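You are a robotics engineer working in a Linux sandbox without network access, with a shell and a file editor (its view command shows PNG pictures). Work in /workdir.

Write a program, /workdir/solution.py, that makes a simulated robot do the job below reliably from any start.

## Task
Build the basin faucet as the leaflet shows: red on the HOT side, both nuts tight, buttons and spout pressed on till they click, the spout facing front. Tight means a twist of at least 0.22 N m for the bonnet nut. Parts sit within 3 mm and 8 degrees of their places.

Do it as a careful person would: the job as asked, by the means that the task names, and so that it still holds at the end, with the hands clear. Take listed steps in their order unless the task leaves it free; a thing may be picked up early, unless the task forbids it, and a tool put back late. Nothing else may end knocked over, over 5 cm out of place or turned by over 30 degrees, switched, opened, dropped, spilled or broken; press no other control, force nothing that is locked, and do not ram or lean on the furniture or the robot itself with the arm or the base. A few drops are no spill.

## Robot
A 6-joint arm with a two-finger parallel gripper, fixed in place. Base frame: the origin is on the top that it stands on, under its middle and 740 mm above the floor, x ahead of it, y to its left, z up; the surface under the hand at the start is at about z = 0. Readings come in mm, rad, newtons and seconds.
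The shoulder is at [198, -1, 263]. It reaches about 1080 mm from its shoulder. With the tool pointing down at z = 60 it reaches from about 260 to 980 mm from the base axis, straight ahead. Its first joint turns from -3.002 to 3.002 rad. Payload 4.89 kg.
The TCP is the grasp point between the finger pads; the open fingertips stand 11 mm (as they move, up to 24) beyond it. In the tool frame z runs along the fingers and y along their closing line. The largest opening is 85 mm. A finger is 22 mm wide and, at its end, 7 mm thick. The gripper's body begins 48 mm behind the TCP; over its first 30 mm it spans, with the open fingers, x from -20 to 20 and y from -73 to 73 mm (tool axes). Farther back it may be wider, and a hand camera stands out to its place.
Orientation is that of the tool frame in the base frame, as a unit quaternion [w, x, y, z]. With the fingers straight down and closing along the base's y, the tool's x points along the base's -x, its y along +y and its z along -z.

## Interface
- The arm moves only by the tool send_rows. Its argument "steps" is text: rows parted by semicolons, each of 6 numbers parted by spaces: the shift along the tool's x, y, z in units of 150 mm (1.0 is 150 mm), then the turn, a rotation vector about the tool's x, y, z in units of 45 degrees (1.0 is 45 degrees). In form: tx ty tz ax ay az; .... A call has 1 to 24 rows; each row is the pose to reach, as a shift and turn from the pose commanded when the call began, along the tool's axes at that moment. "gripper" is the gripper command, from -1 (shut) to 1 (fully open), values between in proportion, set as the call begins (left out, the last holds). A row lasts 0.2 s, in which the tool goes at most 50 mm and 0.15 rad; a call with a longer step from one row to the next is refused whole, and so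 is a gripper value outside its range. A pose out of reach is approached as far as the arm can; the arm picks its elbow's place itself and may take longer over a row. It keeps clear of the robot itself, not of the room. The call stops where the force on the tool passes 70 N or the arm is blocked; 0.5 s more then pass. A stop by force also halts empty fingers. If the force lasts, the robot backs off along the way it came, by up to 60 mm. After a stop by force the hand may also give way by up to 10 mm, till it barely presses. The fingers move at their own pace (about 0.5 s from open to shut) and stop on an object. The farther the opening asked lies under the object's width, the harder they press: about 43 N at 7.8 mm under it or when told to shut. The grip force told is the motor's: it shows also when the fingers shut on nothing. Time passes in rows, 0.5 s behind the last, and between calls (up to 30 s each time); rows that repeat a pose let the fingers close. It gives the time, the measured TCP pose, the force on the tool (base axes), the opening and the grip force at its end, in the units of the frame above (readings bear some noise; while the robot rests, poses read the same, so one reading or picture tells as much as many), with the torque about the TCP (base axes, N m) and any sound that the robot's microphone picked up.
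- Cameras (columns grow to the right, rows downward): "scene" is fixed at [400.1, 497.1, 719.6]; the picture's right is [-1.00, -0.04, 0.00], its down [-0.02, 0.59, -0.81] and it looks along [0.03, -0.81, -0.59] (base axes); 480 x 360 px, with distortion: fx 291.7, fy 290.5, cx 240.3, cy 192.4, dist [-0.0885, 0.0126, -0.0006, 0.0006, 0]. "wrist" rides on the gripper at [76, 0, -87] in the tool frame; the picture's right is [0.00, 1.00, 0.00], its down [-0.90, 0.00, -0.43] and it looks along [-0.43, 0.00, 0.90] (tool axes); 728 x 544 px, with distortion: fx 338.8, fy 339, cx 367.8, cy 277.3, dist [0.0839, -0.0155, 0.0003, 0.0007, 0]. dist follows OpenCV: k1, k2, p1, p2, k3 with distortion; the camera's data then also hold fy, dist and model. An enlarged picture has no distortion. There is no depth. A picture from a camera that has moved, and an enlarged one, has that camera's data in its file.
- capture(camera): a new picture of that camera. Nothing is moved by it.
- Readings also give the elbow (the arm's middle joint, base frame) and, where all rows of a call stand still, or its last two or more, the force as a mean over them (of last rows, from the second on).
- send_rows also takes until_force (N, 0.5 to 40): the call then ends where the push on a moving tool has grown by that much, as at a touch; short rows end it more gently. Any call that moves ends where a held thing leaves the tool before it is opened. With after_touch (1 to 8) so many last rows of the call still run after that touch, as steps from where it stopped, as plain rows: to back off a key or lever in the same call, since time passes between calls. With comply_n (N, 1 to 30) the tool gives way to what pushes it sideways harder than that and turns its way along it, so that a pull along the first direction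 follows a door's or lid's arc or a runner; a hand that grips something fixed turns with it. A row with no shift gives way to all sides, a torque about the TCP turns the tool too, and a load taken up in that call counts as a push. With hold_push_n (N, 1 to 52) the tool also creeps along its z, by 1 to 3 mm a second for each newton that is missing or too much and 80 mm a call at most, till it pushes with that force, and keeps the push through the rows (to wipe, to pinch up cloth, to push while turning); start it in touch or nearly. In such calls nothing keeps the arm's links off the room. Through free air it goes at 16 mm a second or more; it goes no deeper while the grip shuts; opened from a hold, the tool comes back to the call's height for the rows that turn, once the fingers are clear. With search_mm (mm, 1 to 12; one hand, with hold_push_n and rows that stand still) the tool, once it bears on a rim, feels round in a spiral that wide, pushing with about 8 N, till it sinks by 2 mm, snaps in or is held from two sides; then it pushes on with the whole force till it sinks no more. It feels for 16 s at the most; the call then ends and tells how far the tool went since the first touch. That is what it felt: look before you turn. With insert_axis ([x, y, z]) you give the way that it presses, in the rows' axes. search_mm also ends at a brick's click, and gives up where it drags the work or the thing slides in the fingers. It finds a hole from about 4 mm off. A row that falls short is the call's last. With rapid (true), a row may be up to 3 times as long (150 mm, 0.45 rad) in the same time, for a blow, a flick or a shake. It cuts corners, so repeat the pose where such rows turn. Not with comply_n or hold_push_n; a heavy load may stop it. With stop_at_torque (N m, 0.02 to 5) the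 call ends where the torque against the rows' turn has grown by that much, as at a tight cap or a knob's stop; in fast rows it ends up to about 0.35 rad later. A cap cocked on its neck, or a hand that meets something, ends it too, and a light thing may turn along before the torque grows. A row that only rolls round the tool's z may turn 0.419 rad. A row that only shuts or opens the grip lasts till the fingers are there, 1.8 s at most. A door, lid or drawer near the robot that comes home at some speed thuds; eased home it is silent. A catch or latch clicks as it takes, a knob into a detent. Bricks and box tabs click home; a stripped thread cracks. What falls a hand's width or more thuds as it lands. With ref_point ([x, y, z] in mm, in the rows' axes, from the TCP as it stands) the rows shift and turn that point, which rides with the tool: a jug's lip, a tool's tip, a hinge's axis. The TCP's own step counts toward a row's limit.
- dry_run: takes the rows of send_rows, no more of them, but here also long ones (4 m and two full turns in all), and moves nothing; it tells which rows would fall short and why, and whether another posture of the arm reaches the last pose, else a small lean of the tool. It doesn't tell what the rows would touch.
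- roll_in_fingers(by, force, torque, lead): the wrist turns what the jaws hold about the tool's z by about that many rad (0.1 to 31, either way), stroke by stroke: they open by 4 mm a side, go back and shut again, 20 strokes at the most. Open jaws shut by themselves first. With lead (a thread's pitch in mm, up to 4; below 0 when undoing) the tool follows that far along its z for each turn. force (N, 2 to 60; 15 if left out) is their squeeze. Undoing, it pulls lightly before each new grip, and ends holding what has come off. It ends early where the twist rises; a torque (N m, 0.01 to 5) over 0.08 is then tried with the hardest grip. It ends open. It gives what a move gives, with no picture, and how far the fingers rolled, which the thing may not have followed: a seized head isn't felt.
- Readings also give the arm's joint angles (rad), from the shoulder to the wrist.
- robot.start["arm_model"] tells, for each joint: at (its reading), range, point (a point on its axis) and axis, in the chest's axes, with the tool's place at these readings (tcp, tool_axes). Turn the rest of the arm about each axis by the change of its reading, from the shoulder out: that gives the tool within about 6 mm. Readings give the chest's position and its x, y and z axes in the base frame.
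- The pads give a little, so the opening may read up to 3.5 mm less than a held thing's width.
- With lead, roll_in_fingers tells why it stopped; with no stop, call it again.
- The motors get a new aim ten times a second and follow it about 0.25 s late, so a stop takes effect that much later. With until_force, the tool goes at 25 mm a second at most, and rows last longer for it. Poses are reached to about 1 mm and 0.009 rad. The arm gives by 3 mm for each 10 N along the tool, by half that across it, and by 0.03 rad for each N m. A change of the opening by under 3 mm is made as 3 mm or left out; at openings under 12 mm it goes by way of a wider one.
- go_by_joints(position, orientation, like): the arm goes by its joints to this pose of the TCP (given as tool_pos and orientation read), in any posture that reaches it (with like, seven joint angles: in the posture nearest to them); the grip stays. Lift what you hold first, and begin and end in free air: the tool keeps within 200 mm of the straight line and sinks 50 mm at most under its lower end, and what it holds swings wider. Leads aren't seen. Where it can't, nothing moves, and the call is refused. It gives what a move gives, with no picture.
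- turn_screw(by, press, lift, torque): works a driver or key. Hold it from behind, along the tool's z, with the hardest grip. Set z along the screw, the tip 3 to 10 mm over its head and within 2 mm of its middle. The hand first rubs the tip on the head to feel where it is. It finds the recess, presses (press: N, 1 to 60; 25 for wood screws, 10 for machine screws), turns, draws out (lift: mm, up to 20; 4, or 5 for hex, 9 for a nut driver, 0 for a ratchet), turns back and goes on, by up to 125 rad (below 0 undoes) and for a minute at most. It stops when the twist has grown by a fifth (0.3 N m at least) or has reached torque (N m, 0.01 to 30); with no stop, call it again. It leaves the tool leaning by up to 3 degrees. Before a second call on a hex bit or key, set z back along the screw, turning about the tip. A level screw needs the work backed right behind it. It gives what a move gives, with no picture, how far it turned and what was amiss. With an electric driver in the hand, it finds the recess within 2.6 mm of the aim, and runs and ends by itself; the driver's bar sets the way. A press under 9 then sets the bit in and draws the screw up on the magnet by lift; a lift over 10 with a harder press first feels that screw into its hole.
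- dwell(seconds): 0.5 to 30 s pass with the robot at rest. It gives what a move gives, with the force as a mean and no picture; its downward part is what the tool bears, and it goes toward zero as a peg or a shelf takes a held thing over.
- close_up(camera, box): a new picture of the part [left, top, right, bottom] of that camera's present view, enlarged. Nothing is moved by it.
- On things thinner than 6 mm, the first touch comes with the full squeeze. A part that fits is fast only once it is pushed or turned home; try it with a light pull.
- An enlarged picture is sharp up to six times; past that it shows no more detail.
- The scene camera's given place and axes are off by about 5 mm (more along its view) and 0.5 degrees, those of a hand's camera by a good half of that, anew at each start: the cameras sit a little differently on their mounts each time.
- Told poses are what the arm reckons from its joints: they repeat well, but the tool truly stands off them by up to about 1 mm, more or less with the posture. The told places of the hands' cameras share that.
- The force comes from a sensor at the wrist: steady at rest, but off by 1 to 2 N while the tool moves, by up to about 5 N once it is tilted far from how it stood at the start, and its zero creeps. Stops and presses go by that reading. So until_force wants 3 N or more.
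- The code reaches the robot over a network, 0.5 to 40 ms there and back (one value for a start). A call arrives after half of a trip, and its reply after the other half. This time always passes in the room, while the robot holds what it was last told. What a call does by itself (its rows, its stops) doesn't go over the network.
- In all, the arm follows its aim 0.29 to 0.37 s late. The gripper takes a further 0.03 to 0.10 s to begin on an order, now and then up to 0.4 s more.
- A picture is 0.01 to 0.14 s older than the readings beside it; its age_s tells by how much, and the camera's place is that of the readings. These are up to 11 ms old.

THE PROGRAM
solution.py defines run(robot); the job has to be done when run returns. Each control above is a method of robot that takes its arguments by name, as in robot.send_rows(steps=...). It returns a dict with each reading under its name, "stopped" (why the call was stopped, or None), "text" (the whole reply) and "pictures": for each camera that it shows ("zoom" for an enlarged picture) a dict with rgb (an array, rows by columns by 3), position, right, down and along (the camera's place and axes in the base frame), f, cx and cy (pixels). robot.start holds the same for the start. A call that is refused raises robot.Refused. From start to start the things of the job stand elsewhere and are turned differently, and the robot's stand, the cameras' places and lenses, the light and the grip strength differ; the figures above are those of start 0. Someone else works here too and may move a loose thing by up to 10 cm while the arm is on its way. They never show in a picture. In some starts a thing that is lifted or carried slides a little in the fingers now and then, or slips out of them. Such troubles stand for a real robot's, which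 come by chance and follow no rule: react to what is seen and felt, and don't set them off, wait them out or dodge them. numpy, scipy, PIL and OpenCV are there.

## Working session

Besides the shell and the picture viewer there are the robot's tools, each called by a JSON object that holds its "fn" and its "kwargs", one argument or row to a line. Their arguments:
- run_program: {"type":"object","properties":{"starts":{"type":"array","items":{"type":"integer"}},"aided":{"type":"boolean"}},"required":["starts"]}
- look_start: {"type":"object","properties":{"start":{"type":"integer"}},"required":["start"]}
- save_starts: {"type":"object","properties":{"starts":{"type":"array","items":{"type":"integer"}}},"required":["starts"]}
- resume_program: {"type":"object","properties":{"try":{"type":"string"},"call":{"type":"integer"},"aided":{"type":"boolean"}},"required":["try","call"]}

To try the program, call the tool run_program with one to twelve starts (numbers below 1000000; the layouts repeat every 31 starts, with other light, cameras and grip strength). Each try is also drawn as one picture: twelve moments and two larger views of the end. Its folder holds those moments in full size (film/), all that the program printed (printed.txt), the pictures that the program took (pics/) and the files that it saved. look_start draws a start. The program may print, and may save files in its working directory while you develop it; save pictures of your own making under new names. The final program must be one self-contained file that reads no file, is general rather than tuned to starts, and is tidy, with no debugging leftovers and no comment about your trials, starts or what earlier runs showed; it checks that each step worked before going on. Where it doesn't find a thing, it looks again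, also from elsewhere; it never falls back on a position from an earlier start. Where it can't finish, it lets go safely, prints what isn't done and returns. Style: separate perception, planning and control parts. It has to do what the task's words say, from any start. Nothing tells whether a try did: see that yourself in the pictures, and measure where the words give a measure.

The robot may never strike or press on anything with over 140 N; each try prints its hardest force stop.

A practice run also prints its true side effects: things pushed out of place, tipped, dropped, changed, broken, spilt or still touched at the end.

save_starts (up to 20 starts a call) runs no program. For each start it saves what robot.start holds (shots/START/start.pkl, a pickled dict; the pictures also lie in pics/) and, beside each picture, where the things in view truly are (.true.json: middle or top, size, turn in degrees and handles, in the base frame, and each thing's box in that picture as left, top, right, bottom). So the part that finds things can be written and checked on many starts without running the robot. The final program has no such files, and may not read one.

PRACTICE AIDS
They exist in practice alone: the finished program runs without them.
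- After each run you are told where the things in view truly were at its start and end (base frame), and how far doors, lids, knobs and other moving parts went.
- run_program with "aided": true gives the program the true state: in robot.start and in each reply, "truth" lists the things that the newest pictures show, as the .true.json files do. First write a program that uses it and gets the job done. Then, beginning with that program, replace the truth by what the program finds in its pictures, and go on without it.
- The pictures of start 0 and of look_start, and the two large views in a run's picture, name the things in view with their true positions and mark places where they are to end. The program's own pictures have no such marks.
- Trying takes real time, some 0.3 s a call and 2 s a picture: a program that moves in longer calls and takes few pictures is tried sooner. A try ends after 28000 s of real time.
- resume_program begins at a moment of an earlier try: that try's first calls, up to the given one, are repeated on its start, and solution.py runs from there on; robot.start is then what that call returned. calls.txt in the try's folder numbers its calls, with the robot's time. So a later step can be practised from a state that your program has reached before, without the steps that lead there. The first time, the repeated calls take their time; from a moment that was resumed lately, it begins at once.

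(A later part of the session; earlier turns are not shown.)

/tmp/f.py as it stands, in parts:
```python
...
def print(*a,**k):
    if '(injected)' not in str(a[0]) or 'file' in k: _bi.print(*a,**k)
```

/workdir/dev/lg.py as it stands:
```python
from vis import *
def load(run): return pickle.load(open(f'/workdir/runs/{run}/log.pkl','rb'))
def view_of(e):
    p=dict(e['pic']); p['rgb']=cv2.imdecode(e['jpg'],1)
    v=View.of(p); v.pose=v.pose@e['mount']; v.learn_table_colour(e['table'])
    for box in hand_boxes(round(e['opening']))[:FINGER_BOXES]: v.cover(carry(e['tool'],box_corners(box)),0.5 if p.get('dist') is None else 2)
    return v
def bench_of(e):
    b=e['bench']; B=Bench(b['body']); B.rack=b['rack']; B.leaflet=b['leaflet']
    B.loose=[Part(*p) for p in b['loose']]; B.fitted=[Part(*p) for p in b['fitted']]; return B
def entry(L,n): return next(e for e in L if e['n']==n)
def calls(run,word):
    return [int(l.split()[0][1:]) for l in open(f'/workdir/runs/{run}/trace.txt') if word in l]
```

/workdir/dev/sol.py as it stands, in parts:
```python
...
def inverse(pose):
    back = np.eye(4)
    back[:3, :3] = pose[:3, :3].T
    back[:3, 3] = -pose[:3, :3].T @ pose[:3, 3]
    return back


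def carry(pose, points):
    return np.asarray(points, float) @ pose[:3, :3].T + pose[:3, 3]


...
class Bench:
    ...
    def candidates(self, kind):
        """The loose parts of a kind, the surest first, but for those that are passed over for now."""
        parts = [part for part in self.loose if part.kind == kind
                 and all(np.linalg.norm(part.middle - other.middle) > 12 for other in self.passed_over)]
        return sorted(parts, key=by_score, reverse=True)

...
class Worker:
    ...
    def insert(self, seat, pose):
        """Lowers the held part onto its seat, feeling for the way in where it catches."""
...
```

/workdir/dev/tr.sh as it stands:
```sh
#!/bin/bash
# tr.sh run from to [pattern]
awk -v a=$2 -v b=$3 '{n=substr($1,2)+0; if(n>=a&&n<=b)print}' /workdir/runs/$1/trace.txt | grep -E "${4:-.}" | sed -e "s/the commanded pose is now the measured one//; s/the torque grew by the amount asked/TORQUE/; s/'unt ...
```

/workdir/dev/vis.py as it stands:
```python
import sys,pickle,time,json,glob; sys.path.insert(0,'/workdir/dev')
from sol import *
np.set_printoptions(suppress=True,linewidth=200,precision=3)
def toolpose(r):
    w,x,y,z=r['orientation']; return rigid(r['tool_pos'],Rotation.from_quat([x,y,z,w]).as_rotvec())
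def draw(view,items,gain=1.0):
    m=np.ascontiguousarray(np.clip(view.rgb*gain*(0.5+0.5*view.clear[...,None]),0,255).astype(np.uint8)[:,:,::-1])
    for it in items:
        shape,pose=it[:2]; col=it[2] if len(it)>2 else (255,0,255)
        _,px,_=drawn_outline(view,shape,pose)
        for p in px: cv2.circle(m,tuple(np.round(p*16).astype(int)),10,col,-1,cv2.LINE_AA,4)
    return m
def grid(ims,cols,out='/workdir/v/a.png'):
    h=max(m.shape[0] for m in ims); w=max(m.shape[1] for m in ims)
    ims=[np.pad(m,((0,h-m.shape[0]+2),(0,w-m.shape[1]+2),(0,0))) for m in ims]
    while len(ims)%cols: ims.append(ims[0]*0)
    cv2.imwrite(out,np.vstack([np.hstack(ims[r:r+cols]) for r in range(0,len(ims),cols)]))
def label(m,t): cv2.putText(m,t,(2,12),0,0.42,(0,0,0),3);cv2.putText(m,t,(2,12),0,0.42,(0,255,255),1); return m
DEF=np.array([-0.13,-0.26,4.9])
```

{"fn": "run_program", "kwargs": {
  "starts": [94,104,115,98,126,133],
  "aided": true
}}

```text
start 94: the program ran to its end; ended at 1528 s after 811 calls; force stops 0; side effects: none; picture: runs/039_start94/film.png
truly, at the start (base frame, mm): valve cartridge middle [580.0, -123.0, 37.0], turned 59.0 degrees; trim cover middle [428.0, -368.0, 17.0], turned 88.0 degrees; cross handle middle [264.0, -181.0, 9.0], turned -160.0 degrees; valve cartridge middle [822.0, -244.0, 37.0], turned 150.0 degrees; trim cover middle [423.0, -123.0, 17.0], turned 161.0 degrees; cross handle middle [510.0, -348.0, 9.0], turned 17.0 degrees; lift rod middle [652.0, -330.0, 63.0], turned 174.0 degrees; bonnet nut middle [636.0, -64.0, 7.0], turned 99.0 degrees; index button middle [129.0, -346.0, 8.0], turned 134.0 degrees; bonnet nut middle [797.0, -106.0, 7.0], turned -108.0 degrees; index button middle [234.0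, -251.0, 8.0], turned -43.0 degrees; swan spout middle [594.0, -366.0, 98.0], turned -6.0 degrees; leaflet middle [520.0, -548.0, 133.0], turned 178.0 degrees
truly, at the end (base frame, mm): trim cover middle [553.0, -210.0, 67.0], turned 133.0 degrees; cross handle middle [552.0, -210.0, 93.0], turned -94.0 degrees; trim cover middle [448.0, -210.0, 67.0], turned 178.0 degrees; cross handle middle [448.0, -210.0, 93.0], turned -90.0 degrees; spout seal middle [500.0, -204.0, 55.0], turned 41.0 degrees; lift rod middle [652.0, -330.0, 63.0], turned 174.0 degrees; index button middle [552.0, -210.0, 110.0], turned -172.0 degrees; index button middle [448.0, -210.0, 110.0], turned 3.0 degrees; swan spout middle [594.0, -366.0, 98.0], turned -6.0 degrees; valve rack middle [678.0, -333.0, 22.0], turned 174.0 degrees; leaflet middle [520.0, -548.0, 133.0], turned 178.0 degrees
cover on the COLD side: the cover is no longer where it was
handle on the COLD side: the arm stopped on its way (stopped in row 13: the held thing left the tool; the commanded pose is now the measured one)

start 104: the program ran to its end; ended at 1819 s after 1029 calls; force stops 0; side effects: none; picture: runs/039_start104/film.png
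truly, at the start (base frame, mm): valve cartridge middle [886.0, -199.0, 37.0], turned -108.0 degrees; trim cover middle [638.0, -140.0, 17.0], turned 114.0 degrees; cross handle middle [489.0, -171.0, 9.0], turned 81.0 degrees; valve cartridge middle [686.0, -332.0, 37.0], turned 161.0 degrees; trim cover middle [594.0, -398.0, 17.0], turned 66.0 degrees; cross handle middle [384.0, -147.0, 9.0], turned -44.0 degrees; spout seal middle [740.0, -268.0, 5.0], turned -31.0 degrees; bonnet nut middle [724.0, -196.0, 7.0], turned 174.0 degrees; index button middle [269.0, -425.0, 8.0], turned 89.0 degrees; bonnet nut middle [803.0, -242.0, 7.0], turned 139.0 degrees; index button middle [388.0, -433.0, 8.0], turned -46.0 degrees; swan spout middle [791.0, -374.0, 98.0], turned -7.0 degrees; leaflet middle [473.0, -611.0, 133.0], turned 180.0 degrees
truly, at the end (base frame, mm): trim cover middle [603.0, -260.0, 67.0], turned 59.0 degrees; cross handle middle [602.0, -260.0, 93.0], turned 90.0 degrees; trim cover middle [498.0, -259.0, 67.0], turned 76.0 degrees; cross handle middle [498.0, -260.0, 93.0], turned 90.0 degrees; spout seal middle [550.0, -254.0, 55.0], turned -39.0 degrees; index button middle [603.0, -260.0, 110.0], turned 134.0 degrees; index button middle [498.0, -260.0, 110.0], turned -47.0 degrees; swan spout middle [791.0, -374.0, 98.0], turned -7.0 degrees
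cover on the HOT side: the arm stopped on its way (stopped in row 5: the held thing left the tool; the commanded pose is now the measured one)
cover on the HOT side: the arm stopped on its way (stopped in row 8: the held thing left the tool; the commanded pose is now the measured one)
cover on the COLD side: the cover is no longer where it was

start 115: the program ran to its end; ended at 1569 s after 870 calls; force stops 0; side effects: none; picture: runs/039_start115/film.png
truly, at the start (base frame, mm): valve cartridge middle [687.0, -149.0, 37.0], turned 157.0 degrees; trim cover middle [609.0, -130.0, 17.0], turned -130.0 degrees; cross handle middle [603.0, -437.0, 9.0], turned 87.0 degrees; valve cartridge middle [817.0, -210.0, 37.0], turned -33.0 degrees; trim cover middle [422.0, -394.0, 17.0], turned 53.0 degrees; cross handle middle [456.0, -151.0, 9.0], turned -128.0 degrees; spout seal middle [836.0, -124.0, 5.0], turned 71.0 degrees; lift rod middle [786.0, -364.0, 63.0], turned 176.0 degrees; bonnet nut middle [711.0, -209.0, 7.0], turned 172.0 degrees; index button middle [244.0, -300.0, 8.0], turned 28.0 degrees; bonnet nut middle [719.0, -82.0, 7.0], turned -174.0 degrees; index button middle [561.0, -376.0, 8.0], turned -69.0 degrees; swan spout middle [729.0, -402.0, 98.0], turned -4.0 degrees; leaflet middle [573.0, -611.0, 133.0], turned 179.0 degrees
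truly, at the end (base frame, mm): trim cover middle [497.0, -260.0, 67.0], turned 180.0 degrees; cross handle middle [602.0, -260.0, 93.0], turned 90.0 degrees; trim cover middle [602.0, -260.0, 67.0], turned 98.0 degrees; cross handle middle [498.0, -260.0, 93.0], turned 0.0 degrees; spout seal middle [550.0, -254.0, 55.0], turned 121.0 degrees; lift rod middle [786.0, -364.0, 63.0], turned 176.0 degrees; index button middle [602.0, -260.0, 110.0], turned 68.0 degrees; index button middle [498.0, -260.0, 110.0], turned -60.0 degrees; swan spout middle [729.0, -402.0, 98.0], turned -4.0 degrees; leaflet middle [573.0, -611.0, 133.0], turned 179.0 degrees; valve rack middle [812.0, -365.0, 22.0], turned 176.0 degrees
spout seal: the seal isn't down on its seat

start 98: the program ran to its end; ended at 2148 s after 1143 calls; force stops 0; side effects: none; picture: runs/039_start98/film.png
truly, at the start (base frame, mm): valve cartridge middle [376.0, -353.0, 37.0], turned 149.0 degrees; trim cover middle [223.0, -347.0, 17.0], turned 77.0 degrees; cross handle middle [374.0, -155.0, 9.0], turned 150.0 degrees; valve cartridge middle [939.0, -183.0, 37.0], turned 109.0 degrees; trim cover middle [112.0, -462.0, 17.0], turned -9.0 degrees; cross handle middle [260.0, -566.0, 9.0], turned 80.0 degrees; spout seal middle [610.0, -283.0, 5.0], turned 67.0 degrees; lift rod middle [643.0, -357.0, 63.0], turned 169.0 degrees; bonnet nut middle [656.0, -217.0, 7.0], turned 16.0 degrees; bonnet nut middle [761.0, -220.0, 7.0], turned -169.0 degrees; index button middle [405.0, -435.0, 8.0], turned -26.0 degrees; swan spout middle [583.0, -389.0, 98.0], turned -11.0 degrees; valve rack middle [669.0, -362.0, 22.0], turned 169.0 degrees; leaflet middle [542.0, -589.0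, 133.0], turned -178.0 degrees
truly, at the end (base frame, mm): trim cover middle [398.0, -261.0, 67.0], turned -95.0 degrees; cross handle middle [398.0, -261.0, 93.0], turned 1.0 degrees; trim cover middle [503.0, -260.0, 67.0], turned 35.0 degrees; cross handle middle [503.0, -260.0, 93.0], turned 90.0 degrees; spout seal middle [450.0, -254.0, 55.0], turned -13.0 degrees; lift rod middle [643.0, -357.0, 63.0], turned 169.0 degrees; index button middle [503.0, -260.0, 110.0], turned 175.0 degrees; index button middle [398.0, -260.0, 110.0], turned -120.0 degrees; swan spout middle [583.0, -389.0, 98.0], turned -11.0 degrees; valve rack middle [669.0, -362.0, 22.0], turned 169.0 degrees; leaflet middle [542.0, -589.0, 133.0], turned -178.0 degrees
nut on the COLD side: the nut stuck 5 mm above its seat
nut on the COLD side: the nut stuck 5 mm above its seat
nut on the COLD side: the nut stuck 5 mm above its seat
cover on the COLD side: there was no room to take the cover
blue button on the COLD side: the blue button stuck 8 mm above its seat
blue button on the COLD side: the blue button isn't down on its seat
blue button on the COLD side: the blue button isn't down on its seat

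start 126: the program ran to its end; ended at 518 s after 200 calls; force stops 0; side effects: none; picture: runs/039_start126/film.png
truly, at the start (base frame, mm): valve cartridge middle [807.0, -462.0, 37.0], turned 107.0 degrees; trim cover middle [413.0, -365.0, 17.0], turned -43.0 degrees; cross handle middle [483.0, -117.0, 9.0], turned 107.0 degrees; valve cartridge middle [889.0, -398.0, 37.0], turned -178.0 degrees; trim cover middle [581.0, -381.0, 17.0], turned 95.0 degrees; cross handle middle [203.0, -339.0, 9.0], turned 174.0 degrees; spout seal middle [701.0, -391.0, 5.0], turned -141.0 degrees; lift rod middle [814.0, -340.0, 63.0], turned 180.0 degrees; bonnet nut middle [692.0, -139.0, 7.0], turned 178.0 degrees; index button middle [325.0, -324.0, 8.0], turned 162.0 degrees; bonnet nut middle [785.0, -265.0, 7.0], turned -166.0 degrees; index button middle [262.0, -293.0, 8.0], turned 175.0 degrees; swan spout middle [760.0, -382.0, 98.0], turned 0.0 degrees; leaflet middle [485.0, -592.0, 133.0], turned -176.0 degrees
truly, at the end (base frame, mm): valve cartridge middle [940.0, -378.0, 14.0], turned 152.0 degrees; trim cover middle [413.0, -365.0, 17.0], turned -43.0 degrees; cross handle middle [483.0, -117.0, 9.0], turned 107.0 degrees; valve cartridge middle [889.0, -398.0, 37.0], turned -178.0 degrees; trim cover middle [581.0, -381.0, 17.0], turned 95.0 degrees; cross handle middle [203.0, -339.0, 9.0], turned 174.0 degrees; spout seal middle [696.0, -395.0, 5.0], turned -107.0 degrees; lift rod middle [814.0, -340.0, 63.0], turned -180.0 degrees; bonnet nut middle [692.0, -139.0, 7.0], turned 178.0 degrees; bonnet nut middle [785.0, -265.0, 7.0], turned -166.0 degrees; index button middle [262.0, -293.0, 8.0], turned 175.0 degrees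; swan spout middle [760.0, -382.0, 98.0], turned 0.0 degrees; valve rack middle [840.0, -340.0, 22.0], turned -180.0 degrees
red cartridge on the HOT side: there is no room to get at the red cartridge
red cartridge on the HOT side: there is no room to get at the red cartridge
red cartridge on the HOT side: there is no room to get at the red cartridge
red cartridge on the HOT side: there is no room to get at the red cartridge
red cartridge on the HOT side: there is no room to get at the red cartridge
FAILED the red cartridge on the HOT side failed 6 times

start 133: the program ran to its end; ended at 1729 s after 936 calls; force stops 0; side effects: none; picture: runs/039_start133/film.png
truly, at the start (base frame, mm): valve cartridge middle [761.0, -66.0, 37.0], turned -137.0 degrees; trim cover middle [280.0, -342.0, 17.0], turned -18.0 degrees; cross handle middle [560.0, -439.0, 9.0], turned -152.0 degrees; valve cartridge middle [820.0, -133.0, 37.0], turned 100.0 degrees; trim cover middle [456.0, -368.0, 17.0], turned -22.0 degrees; cross handle middle [289.0, -451.0, 9.0], turned -175.0 degrees; spout seal middle [609.0, -130.0, 5.0], turned 43.0 degrees; lift rod middle [794.0, -372.0, 63.0], turned 163.0 degrees; bonnet nut middle [737.0, -242.0, 7.0], turned 177.0 degrees; index button middle [355.0, -273.0, 8.0], turned -98.0 degrees; bonnet nut middle [840.0, -202.0, 7.0], turned 173.0 degrees; index button middle [378.0, -416.0, 8.0], turned 158.0 degrees; swan spout middle [731.0, -396.0, 98.0], turned -17.0 degrees; leaflet middle [582.0, -607.0, 133.0], turned -179.0 degrees
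truly, at the end (base frame, mm): 
cover on the COLD side: the cover couldn't be taken in a way to fit it
handle on the HOT side: the handle is no longer where it was
handle on the COLD side: there is no room to get at the handle
handle on the COLD side: there is no room to get at the handle
handle on the COLD side: there is no room to get at the handle
handle on the COLD side: there is no room to get at the handle
handle on the COLD side: there is no room to get at the handle
handle on the COLD side: there is no room to get at the handle
FAILED the handle on the COLD side failed 6 times
```

```bash
cd /workdir/dev; cat > /tmp/a.py <<'E'
import sys; sys.path.insert(0,'/workdir/dev')
from lg import *
ims=[]
for run,word,kind in (('039_start126','no room to get at the red cart','red cartridge'),('039_start133','no room to get at the handle','handle')):
    L=load(run); n=calls(run,word)[0]
    es=[e for e in L if e['n']<=n]; w=[e for e in es if e['pic'].get('dist') is not None][-1]
    B=bench_of(es[-1]); ps=B.candidates(kind); print(run,n,[(carry(inverse(B.body),p.middle).round(),round(np.degrees(p.lean)),round(p.score,2)) for p in ps])
    for e in (w,es[-1]):
        v=view_of(e); ims.append(cv2.resize(draw(v,[(p.shape,p.pose) for p in ps[:1]]),None,fx=.62,fy=.62))
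grid(ims,2)
E
python /tmp/a.py; cd ..; W=170 dev/tr.sh 039_start133 0 2000 'grasps cover|bring cover|SETBACK|INJECT|check_load -> F' | awk '/couldn/{f=1} {a[NR]=$0} f&&!p{for(i=NR-14;i<=NR;i++)print a[i]; p=1}'
```

```text
039_start126 67 [(array([-391.,  119.,   14.]), 82, 0.44)]
039_start133 764 [(array([-153.,  199.,    9.]), 0, 0.66)]
[533 913s] INJECT drop [ 32.7 -131.5 60.5]
[535 916s] SETBACK (injected)
[550 945s] grasps cover@[ 39.4 -203.4 0.1] lean0.0 q0.66 cover on the COLD side -> [Grasp(c1.5 o63 w45 fit1 tilt0 [ 0. 0. 25.9]), Grasp(c1.5 o63 w45 fit1 tilt0 [ 0. 0. 25
[563 967s] bring cover on the COLD side -> Placing(c10.0 o63 seat0 [ 40. -240. 0.]) (1.5s)
[569 974s] grasps cover@[ 40.7 -240.2 0.2] lean0.0 q0.61 cover on the COLD side -> [Grasp(c1.4 o63 w45 fit1 tilt0 [ 0. -0. 25.9]), Grasp(c1.4 o63 w45 fit1 tilt0 [ 0. 0. 2
[582 996s] bring cover on the COLD side -> Placing(c10.0 o63 seat0 [ 40. -240. 0.]) 
[588 1003s] grasps cover@[ 40.1 -240.5 0.2] lean0.0 q0.62 cover on the COLD side -> [Grasp(c1.4 o63 w45 fit1 tilt0 [ 0. -0. 25.9]), Grasp(c1.4 o63 w45 fit1 tilt0 [ 0. 0. 
[601 1025s] bring cover on the COLD side -> Placing(c10.0 o63 seat0 [ 40. -240. 0.]) (1.5s)
[607 1032s] grasps cover@[ 40.3 -240.5 0.2] lean0.0 q0.61 cover on the COLD side -> [Grasp(c1.4 o63 w45 fit1 tilt0 [ 0. -0. 25.9]), Grasp(c1.4 o63 w45 fit1 tilt0 [ 0. 0. 
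[620 1055s] bring cover on the COLD side -> Placing(c10.0 o63 seat0 [ 40. -240. 0.]) (1.5s)
[626 1062s] grasps cover@[ 40.3 -240.5 0.2] lean0.0 q0.62 cover on the COLD side -> [Grasp(c1.4 o63 w45 fit1 tilt0 [ 0. -0. 25.9]), Grasp(c1.4 o63 w45 fit1 tilt0 [ 0. -0.
[639 1084s] bring cover on the COLD side -> Placing(c10.0 o63 seat0 [ 40. -240. 0.]) (1.5s)
[645 1091s] grasps cover@[ 40.5 -241. 0.2] lean0.0 q0.61 cover on the COLD side -> [Grasp(c1.4 o63 w45 fit1 tilt0 [ 0. -0. 25.9]), Grasp(c1.4 o63 w45 fit1 tilt0 [ 0. -0. 
[658 1113s] bring cover on the COLD side -> Placing(c10.0 o63 seat0 [ 40. -240. 0.]) (1.5s)
[661 1119s] SETBACK the cover couldn't be taken in a way to fit it
```

View /workdir/v/a.png

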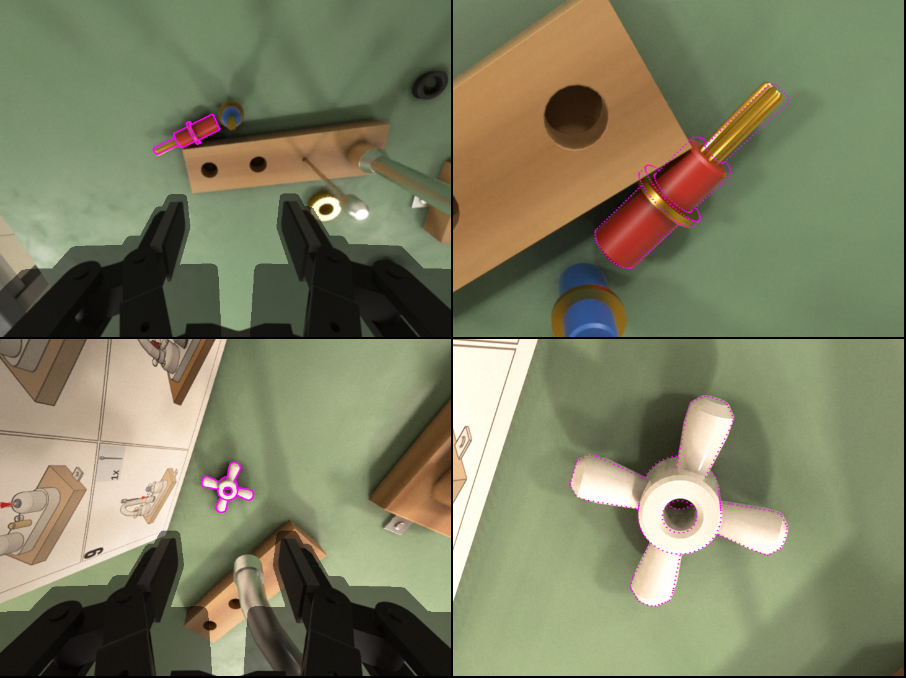

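```bash
cd /workdir && ls && wc -l src/*.py && ls dev && ls runs 2>/dev/null | tail -20
```

```text
dev
pics
runs
shots
solution.py
src
start0
v
   120 src/00_head.py
   295 src/10_shapes.py
   148 src/20_view.py
   170 src/25_fit.py
   133 src/30_overhead.py
   304 src/40_parts.py
   125 src/45_bench.py
   106 src/50_kinematics.py
   372 src/55_planning.py
   156 src/70_arm.py
   537 src/80_skills.py
    21 src/90_run.py
  2487 total
base.py
collect.py
dbg.py
det.py
e1.py
e10.py
e11.py
e12.py
e13.py
e14.py
e15.py
e16.py
e2.py
e3.py
e4.py
e5.py
e6.py
e7.py
e8.py
e9.py
ex.py
layouts.pkl
lg.py
mk.sh
mont.py
p.py
p1.py
p2.py
p3.py
plan_all.py
plan_test.py
plotlay.py
q1.py
q2.py
q3.py
scan.py
scan2.py
sol.py
state7.pkl
t1.py
t10.py
t11.py
t12.py
t13.py
t14.py
t15.py
t16.py
t17.py
t18.py
t19.py
t2.py
t20.py
t21.py
t22.py
t23.py
t3.py
t4.py
t5.py
t6.py
t7.py
t8.py
t9.py
tools.py
tr.sh
vis.py
x_btn.py
x_fault.py
x_resume.py
x_rod.py
031_start78
031_start87
031_start88
031_start90
032_start87
034_start72
035_start101
035_start104
035_start111
035_start115
035_start94
035_start98
037_start98
038_start101
039_start104
039_start115
039_start126
039_start133
039_start94
039_start98
```

```bash
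cd /workdir && cat src/55_planning.py
```

```text
# =====================================================================================================================
# Planning: keeping clear of things
# =====================================================================================================================

FINGER_ROOM, HAND_ROOM, LINK_ROOM, LINK_RADIUS = 8.0, 20.0, 40.0, 62.0
SAG = 22.0  # room for a load that slides down in the fingers
CARRY_HEIGHT = 60.0  # above the low parts, wherever they may have been moved to
TOO_CROWDED = 50.0


class Space:
    """Tells how near the hand, its load and the arm's last links come to the obstacles and the table."""

    def __init__(self, points, kinematics):
        self.points, self.kinematics = points, kinematics
        self.high, self.nearby = KDTree(points[points[:, 2] > 80]), {}

    def points_near(self, point):
        cell = tuple((point / 40).round() * 40)
        if cell not in self.nearby:
            self.nearby[cell] = self.points[np.linalg.norm(self.points - cell, axis=1) < 230]
        return self.nearby[cell]

    def room(self, tool, opening, load=None):
        """For each piece, its distance from the nearest thing as a share of the distance that it should keep."""
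        boxes = hand_boxes(opening)
        wanted = np.where(np.arange(len(boxes)) < FINGER_BOXES, FINGER_ROOM, HAND_ROOM)
        if load is not None:
            hull = np.vstack([load.hull, load.hull - SAG * tool[2, :3]])
            boxes, wanted = np.concatenate([boxes, [[hull.min(0), hull.max(0)]]]), np.r_[wanted, FINGER_ROOM]
        x, y, z = carry(inverse(tool), self.points_near(carry(tool, -30 * Z))).T.copy()
        apart = []
        for (low, high), far in zip(boxes, 1.5 * wanted):
            near = np.flatnonzero((z > low[2] - far) & (z < high[2] + far) & (y > low[1] - far) & (y < high[1] + far))
            outside = np.array([np.maximum(a - along[near], along[near] - b) for along, a, b in zip((x, y, z), low, high)])
            apart.append((np.linalg.norm(np.maximum(outside, 0), axis=0) + np.minimum(outside.max(0), 0)).min(initial=far)
                         if len(near) else far)
        lowest = tool[2, 3] + (boxes * tool[2, :3]).min(1).sum(1)
        corners = self.kinematics.links(tool)[0]
        along = np.linspace(corners[1:-1], corners[2:], 6).reshape(-1, 3)
        arm = min(self.high.query(along, distance_upper_bound=130)[0].min(), along[:, 2].min()) - LINK_RADIUS
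        return np.r_[np.minimum(apart, lowest) / wanted, arm / LINK_ROOM]

    def crowding(self, tools, opening):
        """A cost that is nil in the open and TOO_CROWDED or more where the hand touches or the arm can't reach."""
        if not all(self.kinematics.reaches(tool) for tool in tools):
            return np.inf
        room = np.min([self.room(tool, opening) for tool in tools], 0)
        return float((np.clip(1 - room, 0, None) ** 2).sum() + TOO_CROWDED * (room.min() < 0.1))

    def hidden(self, part, eye):
        """The share of a part that other things hide from the eye."""
        points = part.hull[::max(1, len(part.hull) // 40)]
        others = self.points[np.linalg.norm(np.cross(self.points - eye, unit(part.middle - eye)), axis=1) < part.shape.radius + 5]
        along = (others - eye) @ unit(points - eye).T
        aside = ((others - eye) ** 2).sum(1)[:, None] - along ** 2
        return float(((aside < 3.5 ** 2) & (along > 0) & (along < np.linalg.norm(points - eye, axis=1) - 8)).any(0).mean())

    def route(self, start, end, opening, load=None):
        """Poses from start to end: up, across at the lowest height that keeps well clear, and down."""
        kinematics, options = self.kinematics, []
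        if gap(start, end) < 12 and np.linalg.norm(turn_of(inverse(start) @ end)) < 0.12:
            return paced([start, end], 35, 0.12)
        for height in max(start[2, 3], end[2, 3]) + np.arange(0, 351, 25):
            first, last = (kinematics.within_reach(shifted(pose, (height - pose[2, 3]) * Z)) for pose in (start, end))
            across = [first] + kinematics.sweep(first, last, 20, 0.15)
            room = min(self.room(tool, opening, load).min() for tool in across)
            options.append((room - height / 1e3, [start] + across + [end]))
            if room > 1.2:
                break
        start, *across, end = max(options, key=lambda option: option[0])[1]
        if load is not None:
            across = self.kept_low(across, opening, load)
        legs = [start, across[0]], across, [across[-1], end]
        return [pose for leg in legs for pose in paced(leg, 40 if load is None else 30, 0.13)]

    def kept_low(self, tools, opening, load):
        """A level way, lowered wherever that is clear, so that the load isn't carried higher than it has to be."""
        def deepest(tool):
            def clear(dip):
                lowered = shifted(tool, -dip * Z)
                return self.kinematics.reaches(lowered) and self.room(lowered, opening, load).min() > 1.2

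            most = carry(tool, load.hull)[:, 2].min() - CARRY_HEIGHT
            return max(takewhile(clear, np.linspace(0, max(most, 0), 8)), default=0)

        dips, places = [*map(deepest, tools[:-1]), 0], [tool[:2, 3] for tool in tools]
        return [shifted(tool, -dip * Z) for tool, dip in zip(tools, (dips + 1.5 * cdist(places, places)).min(1))]


# =====================================================================================================================
# Planning: where the parts belong and how they are taken and set down
# =====================================================================================================================

TILTS = np.radians([0, 12, 24, 36, 45, 54, 72, 90, 108, 126, 135, 144, 162, 180])
FITTING_TILTS = TILTS[:3]
TILT_COST = 8.0
DRAG = 32.0  # how far the fingertips draw a hemmed-in part
STEEP = 0.55  # the least downward share of the tool's axis
# The leans in which parts are set down, the best first. A handle that is let go of on its edge tips onto its foot.
RESTING_LEANS = {"spout": (np.pi / 2, 0), "rod": (np.pi / 2, 0), "handle": (0, 1.15, 1.33, np.pi)}


@dataclass(frozen=True)
class Seat:
    """A part's place in the body's frame and how it gets there."""
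    name: str
    kind: str
    at: tuple
    spins: tuple = ANY_SPIN  # the turns that it may have there
    hover: float = 145.0  # the height that it is lowered from
    mouth: float = 5.0  # how far above its rest it catches when it misses the way in
    rest: float = 0.0  # how far above its place the fingers let go of it

    def poses(self, body, rise=0.0):
        return [body @ rigid(self.at + rise * Z, spin * Z) for spin in self.spins]

    def stances(self, body):
        """The ways in which the part may stand there."""
        pose = self.poses(body)[0]
        return [pose @ rigid(turn=spin * Z) for spin in np.radians(np.arange(0, 90 if self.spins is QUARTERS else 1, 6))]


def on_both_sides(kind, height, **details):
    return [Seat(f"{kind.format(colour)} on the {side} side", kind.format(colour), (BOSS_X[colour], 0, height), **details)
            for colour, side in (("red", "HOT"), ("blue", "COLD"))]


LEAFLET_STEPS = (
    *on_both_sides("{} cartridge", 38, hover=98, mouth=26),
    *on_both_sides("nut", 57, rest=THREAD_LENGTH),
    *on_both_sides("cover", 50),
    *on_both_sides("handle", 84, spins=QUARTERS, mouth=28),
    *on_both_sides("{} button", 102, rest=1.5),
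    Seat("spout seal", "seal", (*SPIGOT_AT, 50), rest=17),
    Seat("spout", "spout", (*SPIGOT_AT, 59), spins=(-np.pi / 2,), mouth=19),
    Seat("lift rod", "rod", (*GUIDE_AT, 28), mouth=27),
)


@dataclass(frozen=True)
class Band:
    """Where the pads can take a part: the spot between them, the width there, and how far the tips reach past it."""
    spot: tuple
    width: float
    depth: float
    spins: tuple = ANY_SPIN
    drawback: float = 0.0
    most_tilt: float = np.pi / 2  # from the part's axis, either way up


CARTRIDGE_BANDS = (Band((0, 0, 38), 17, 7), Band((0, 0, 62), 8, 9, drawback=3), Band((0, 0, 15), 18, 6, drawback=3))
BANDS = {
    "red cartridge": CARTRIDGE_BANDS,
    "blue cartridge": CARTRIDGE_BANDS,
    "nut": (Band((0, 0, 7), 36, 5),),
    "cover": (Band((0, 0, 13), 45, 9),),
    "handle": (Band((0, 0, 9.5), 37, 6.5, tuple(np.add(QUARTERS, np.pi / 4)), most_tilt=0.5),
               Band((0, 0, 9.5), 57, 6.5, QUARTERS, 3)),
    "red button": (Band((0, 0, 7), 18, 4),),
    "blue button": (Band((0, 0, 7), 18, 4),),
    "seal": (Band((0, 0, 5), 25, 2.8),),
    "spout": (Band((3, 0, 100), 16, 6.5, (0.0,)), Band((3, 0, 100), 16, 6.5, (np.pi,), 2),
              *(Band((0, 0, z), 16, 6, QUARTERS[1::2], 4) for z in (54, 66, 80))),
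    "rod": (Band((0, 0, 109), 13, 14), *(Band((0, 0, z), 4, 5, drawback=4) for z in (80, 55))),
}


@dataclass
class Grasp:
    """A part as it sits in the tool's frame, its width there, whether it can be fitted from this grasp, the opening
    with which the hand comes for it, and the opening that the fingers closed to."""
    load: Part
    width: float
    cost: float
    can_fit: bool
    opening: float = MOST_OPENING
    closed_to: float = 0.0

    def tool_for(self, pose):
        return pose @ inverse(self.load.pose)


@dataclass
class Placing:
    """Where a held part is to go, and the opening that lets go of it there."""
    pose: np.ndarray
    cost: float
    opening: float
    on_seat: bool = True


def width_between_pads(load, tip):
    x, y, z = load.hull.T
    return 2 * np.abs(y[(np.abs(x) < 11) & (np.abs(y) < 40) & (z < tip) & (z > tip - 37)]).max(initial=0)


def grasps_of(part, tilt):
    """The grasps that lean so far from the part's axis, with level fingertips that stay above the ground."""
    ground = part.hull[:, 2].min()
    for band in (band for band in BANDS[part.kind] if min(tilt, np.pi - tilt) <= band.most_tilt):
        tip = fingertip(band.width)
        for spin, lean, aside in product(band.spins, {tilt, -tilt}, (0, 6, -6) if tilt else (0,)):
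            pose = rigid(band.spot, spin * Z) @ rigid(turn=lean * Y) @ UPSIDE_DOWN
            rise_x, rise_y, rise_z, height = (part.pose @ pose)[2]
            if rise_z < -STEEP and abs(rise_y) < 0.2:
                spare = height - ground - 1.8 + aside * rise_x - 11 * abs(rise_x) - (band.width / 2 + 7) * abs(rise_y)
                depth = min(band.depth, spare / -rise_z)
                load = Part(part.kind, inverse(pose @ rigid((aside, 0, depth - tip))))
                if depth > 1 and abs(width_between_pads(load, tip) - band.width) < 2.5:
                    cost = band.drawback + TILT_COST * tilt + 2 * (1 - depth / band.depth) + abs(aside) / 12
                    can_fit = part.kind in RACKED or tilt in FITTING_TILTS and not band.drawback
                    yield Grasp(load, band.width, cost, can_fit)


def leaning_hands(reach, half_width=0.0):
    """The tool's poses, straight down and leaning, each with its cost. At the origin is a point so far along the tool,
    and in a leaning hand so far towards its lower side."""
    return [(2 * TILT_COST * tilt, rigid(turn=lean * Y) @ UPSIDE_DOWN @ rigid((np.sign(lean) * half_width, 0, -reach)))
            for tilt in FITTING_TILTS for lean in {tilt, -tilt}]


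def standoff(tool, part):
    """The tool drawn back along its axis till the fingertips are well clear of the part and of any overhang."""
    room = 25 + 1.3 * depth_under_plate(part)
    return tool @ rigid((0, 0, min(0.0, carry(inverse(tool), part.hull)[:, 2].min() - fingertip(10) - room)))


class Planner:
    """Chooses grasps and places among the things on the bench."""

    def __init__(self, bench, kinematics, tool, without=None):
        self.bench, self.kinematics, self.roll = bench, kinematics, kinematics.roll(tool)
        self.space = Space(bench.obstacles(without), kinematics)

    def awkwardness(self, tool, opening):
        return self.space.crowding([tool], opening) + 0.1 * abs(self.kinematics.roll(tool) - self.roll)

    def access(self, tool, part, width):
        """The cost of bringing the open hand round a part or away from it, and the best opening for that."""
        outer = standoff(tool, part)
        way = [blend(tool, outer, share) for share in (0, 0.33, 0.67, 1)]
        own = Space(part.hull, self.kinematics)
        cost, opening = min(((self.space.crowding(way, width + 2 * margin) + 2 * (1 - margin / 9) ** 2, width + 2 * margin)
                             for margin in (9, 6, 4, 2.5)
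                             if all(own.room(pose, width + 2 * margin).min() > 0.1 for pose in way)), default=(np.inf, 0))
        if cost < TOO_CROWDED:
            above = [self.kinematics.within_reach(shifted(pose, height * Z))
                     for pose in (outer, tool)[:1 if depth_under_plate(part) else 2] for height in (30, 60, 100, 150)]
            cost += self.space.crowding(above, opening)
        return cost, opening

    def best_of(self, grasp, targets):
        tools = [(grasp.tool_for(target), target) for target in targets]
        options = [(self.awkwardness(tool, grasp.width), tool, target) for tool, target in tools if tool[2, 2] < -STEEP]
        placings = []
        for cost, tool, target in sorted(options, key=lambda option: option[0])[:6]:
            if cost < TOO_CROWDED:
                more, opening = self.access(tool, Part(grasp.load.kind, target), grasp.width)
                placings.append(Placing(target, cost + more, opening))
        return min((placing for placing in placings if placing.cost < TOO_CROWDED), key=by_cost, default=None)

    def free_spot(self, near):
        spots = carry(self.bench.body, lattice(np.arange(-400, 401, 40), np.arange(-240, 161, 40), [0]))
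        free = np.minimum(cdist(spots[:, :2], self.space.points[::3, :2]).min(1), 130)
        out = np.linalg.norm((spots - self.kinematics.shoulder)[:, :2], axis=1)
        return spots[np.argmax(4 * free - np.linalg.norm(spots - near, axis=1) - 5 * np.maximum(np.abs(out - 540) - 110, 0))]

    def on_table(self, grasp, near):
        """Where a held part can be set down to be taken anew, as nearly upright as the grasp allows. It isn't laid
        with its top towards the robot, since the hand couldn't come for it from there."""
        spot, load = self.free_spot(near), grasp.load
        outward = unit((spot - self.kinematics.shoulder) * [1, 1, 0])
        tips = carry(inverse(load.pose), np.vstack([box_corners(box) for box in hand_boxes(grasp.width)[:2]]))
        closing = unit(load.pose[1, :3] * [1, 1, 0])
        for lean in RESTING_LEANS.get(load.kind, (0, np.pi / 2, np.pi)):
            targets = []
            for way in {lean, -lean}:
                pose = rigid(turn=way * closing)
                lift = max(-carry(pose, load.shape.hull)[:, 2].min(), 1.8 - carry(pose, tips)[:, 2].min())
                targets += [rigid(spot + lift * Z, spin * Z) @ pose for spin in ANY_SPIN]
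            placing = self.best_of(grasp, [target for target in targets if target[:3, 2] @ outward > -0.2])
            if placing is not None:
                return replace(placing, cost=placing.cost + 10 + 10 * lean, on_seat=False)
        return None

    def placing(self, grasp, seat, near):
        return grasp.can_fit and self.best_of(grasp, seat.poses(self.bench.body, seat.rest)) or self.on_table(grasp, near)

    def viewpoints(self, part, clearance):
        """Poses from which the hand camera sees a part from different sides, with the tool so high over its top."""
        point, height = part.middle, part.hull[:, 2].max() + clearance - part.middle[2]
        wanted = [self.kinematics.pose(point + height * Z, -Z, roll) for roll in (self.roll, *np.arange(-2.8, 2.81, 0.4))]
        options = []
        for tool in map(self.kinematics.within_reach, wanted):
            eye = carry(tool, CAMERA_AT)
            aslant = angle_between(point - eye, carry(tool, 70 * Z) - eye)
            options.append((self.awkwardness(tool, 60) + 5 * self.space.hidden(part, eye) + 5 * max(0, aslant - 0.4), tool))
        chosen = []
        for cost, tool in sorted(options, key=lambda option: option[0]):
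            if not chosen or cost < TOO_CROWDED and all(angle_between(tool[:3, 0], other[:3, 0]) > 0.9 for other in chosen):
                chosen.append(tool)
        return chosen

    def fingertips_at(self, point, opening):
        """The handiest pose with the lowest part of the fingertips at a point from which they can push down."""
        tools = [(cost, rigid(point, spin * Z) @ hand)
                 for cost, hand in leaning_hands(fingertip(opening), 10.5) for spin in ANY_SPIN]
        options = [(cost + self.awkwardness(tool, opening), tool) for cost, tool in tools
                   if self.kinematics.reaches(shifted(tool, -15 * Z))]
        if not options:
            raise Setback("the place is out of reach")
        return min(options, key=lambda option: option[0])[1]

    def drag(self, part):
        """A pose with the shut fingertips on top of a part, and a level way from there that leads into the open."""
        points, hull = self.space.points, part.hull
        others = KDTree(points[points[:, 2] < 200, :2])

        def freedom(way):
            return sum(others.query((hull + reach * way)[:, :2])[0].min() for reach in (5, 15, 30, 45))

        top = hull[hull[:, 2] > hull[:, 2].max() - 1].mean(0)
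        for way in sorted(map(level, ANY_SPIN), key=freedom, reverse=True)[:6]:
            tool = self.fingertips_at(top - 3 * way, 0)
            if self.space.crowding([shifted(tool, share * DRAG * way) for share in (0, 0.5, 1)], 0) < TOO_CROWDED:
                return tool, way
        raise Setback(f"there is no room to get at the {part.kind}")

    def ways_to_take(self, part, tilt):
        options = [replace(grasp, cost=grasp.cost + self.awkwardness(grasp.tool_for(part.pose), grasp.width + 8))
                   for grasp in grasps_of(part, tilt)]
        usable = []
        for grasp in sorted((grasp for grasp in options if grasp.cost < 2 * TOO_CROWDED), key=by_cost)[:10]:
            tool = grasp.tool_for(part.pose)
            cost, opening = self.access(tool, part, grasp.width)
            cost += 3 * self.space.hidden(part, carry(standoff(tool, part), CAMERA_AT))
            if cost < TOO_CROWDED:
                usable.append(replace(grasp, cost=grasp.cost + cost, opening=opening))
        return sorted(usable, key=by_cost)

    def grasps(self, part, seat):
        """The grasps by which a part can be brought to its seat, or else to the table; the best first."""
        plans = []
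        for tilt in TILTS:
            if any(plan.cost < TILT_COST * tilt + 5 for plan in plans):
                break
            for grasp in self.ways_to_take(part, tilt)[:3]:
                placing = self.placing(grasp, seat, part.middle)
                if placing is not None:
                    plans.append(replace(grasp, cost=grasp.cost + placing.cost))
        return sorted(plans, key=by_cost)

    def stroke(self, point, reach, opening):
        """The pose from which the hand can swing farthest and most freely clockwise round the vertical through a
        point that lies so far along it, and the angle of that swing."""
        angles, options = np.linspace(0, 2 * np.pi, 63, endpoint=False), []
        for cost, hand in leaning_hands(reach):
            tools = [rigid(point, -angle * Z) @ hand for angle in angles]
            costs = cost + np.tile([self.space.crowding([shifted(tool, -THREAD_LENGTH * Z)], opening) for tool in tools], 2)
            options += [(costs[first:first + steps + 1].max() - 4 * angles[steps], tools[first], angles[steps])
                        for steps in range(5, 26) for first in range(len(angles))]
        cost, tool, angle = min(options, key=lambda option: option[0])
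        if cost > TOO_CROWDED / 2:
            raise Setback("there is no room to swing the hand")
        return tool, angle


def by_cost(option):
    return option.cost
```

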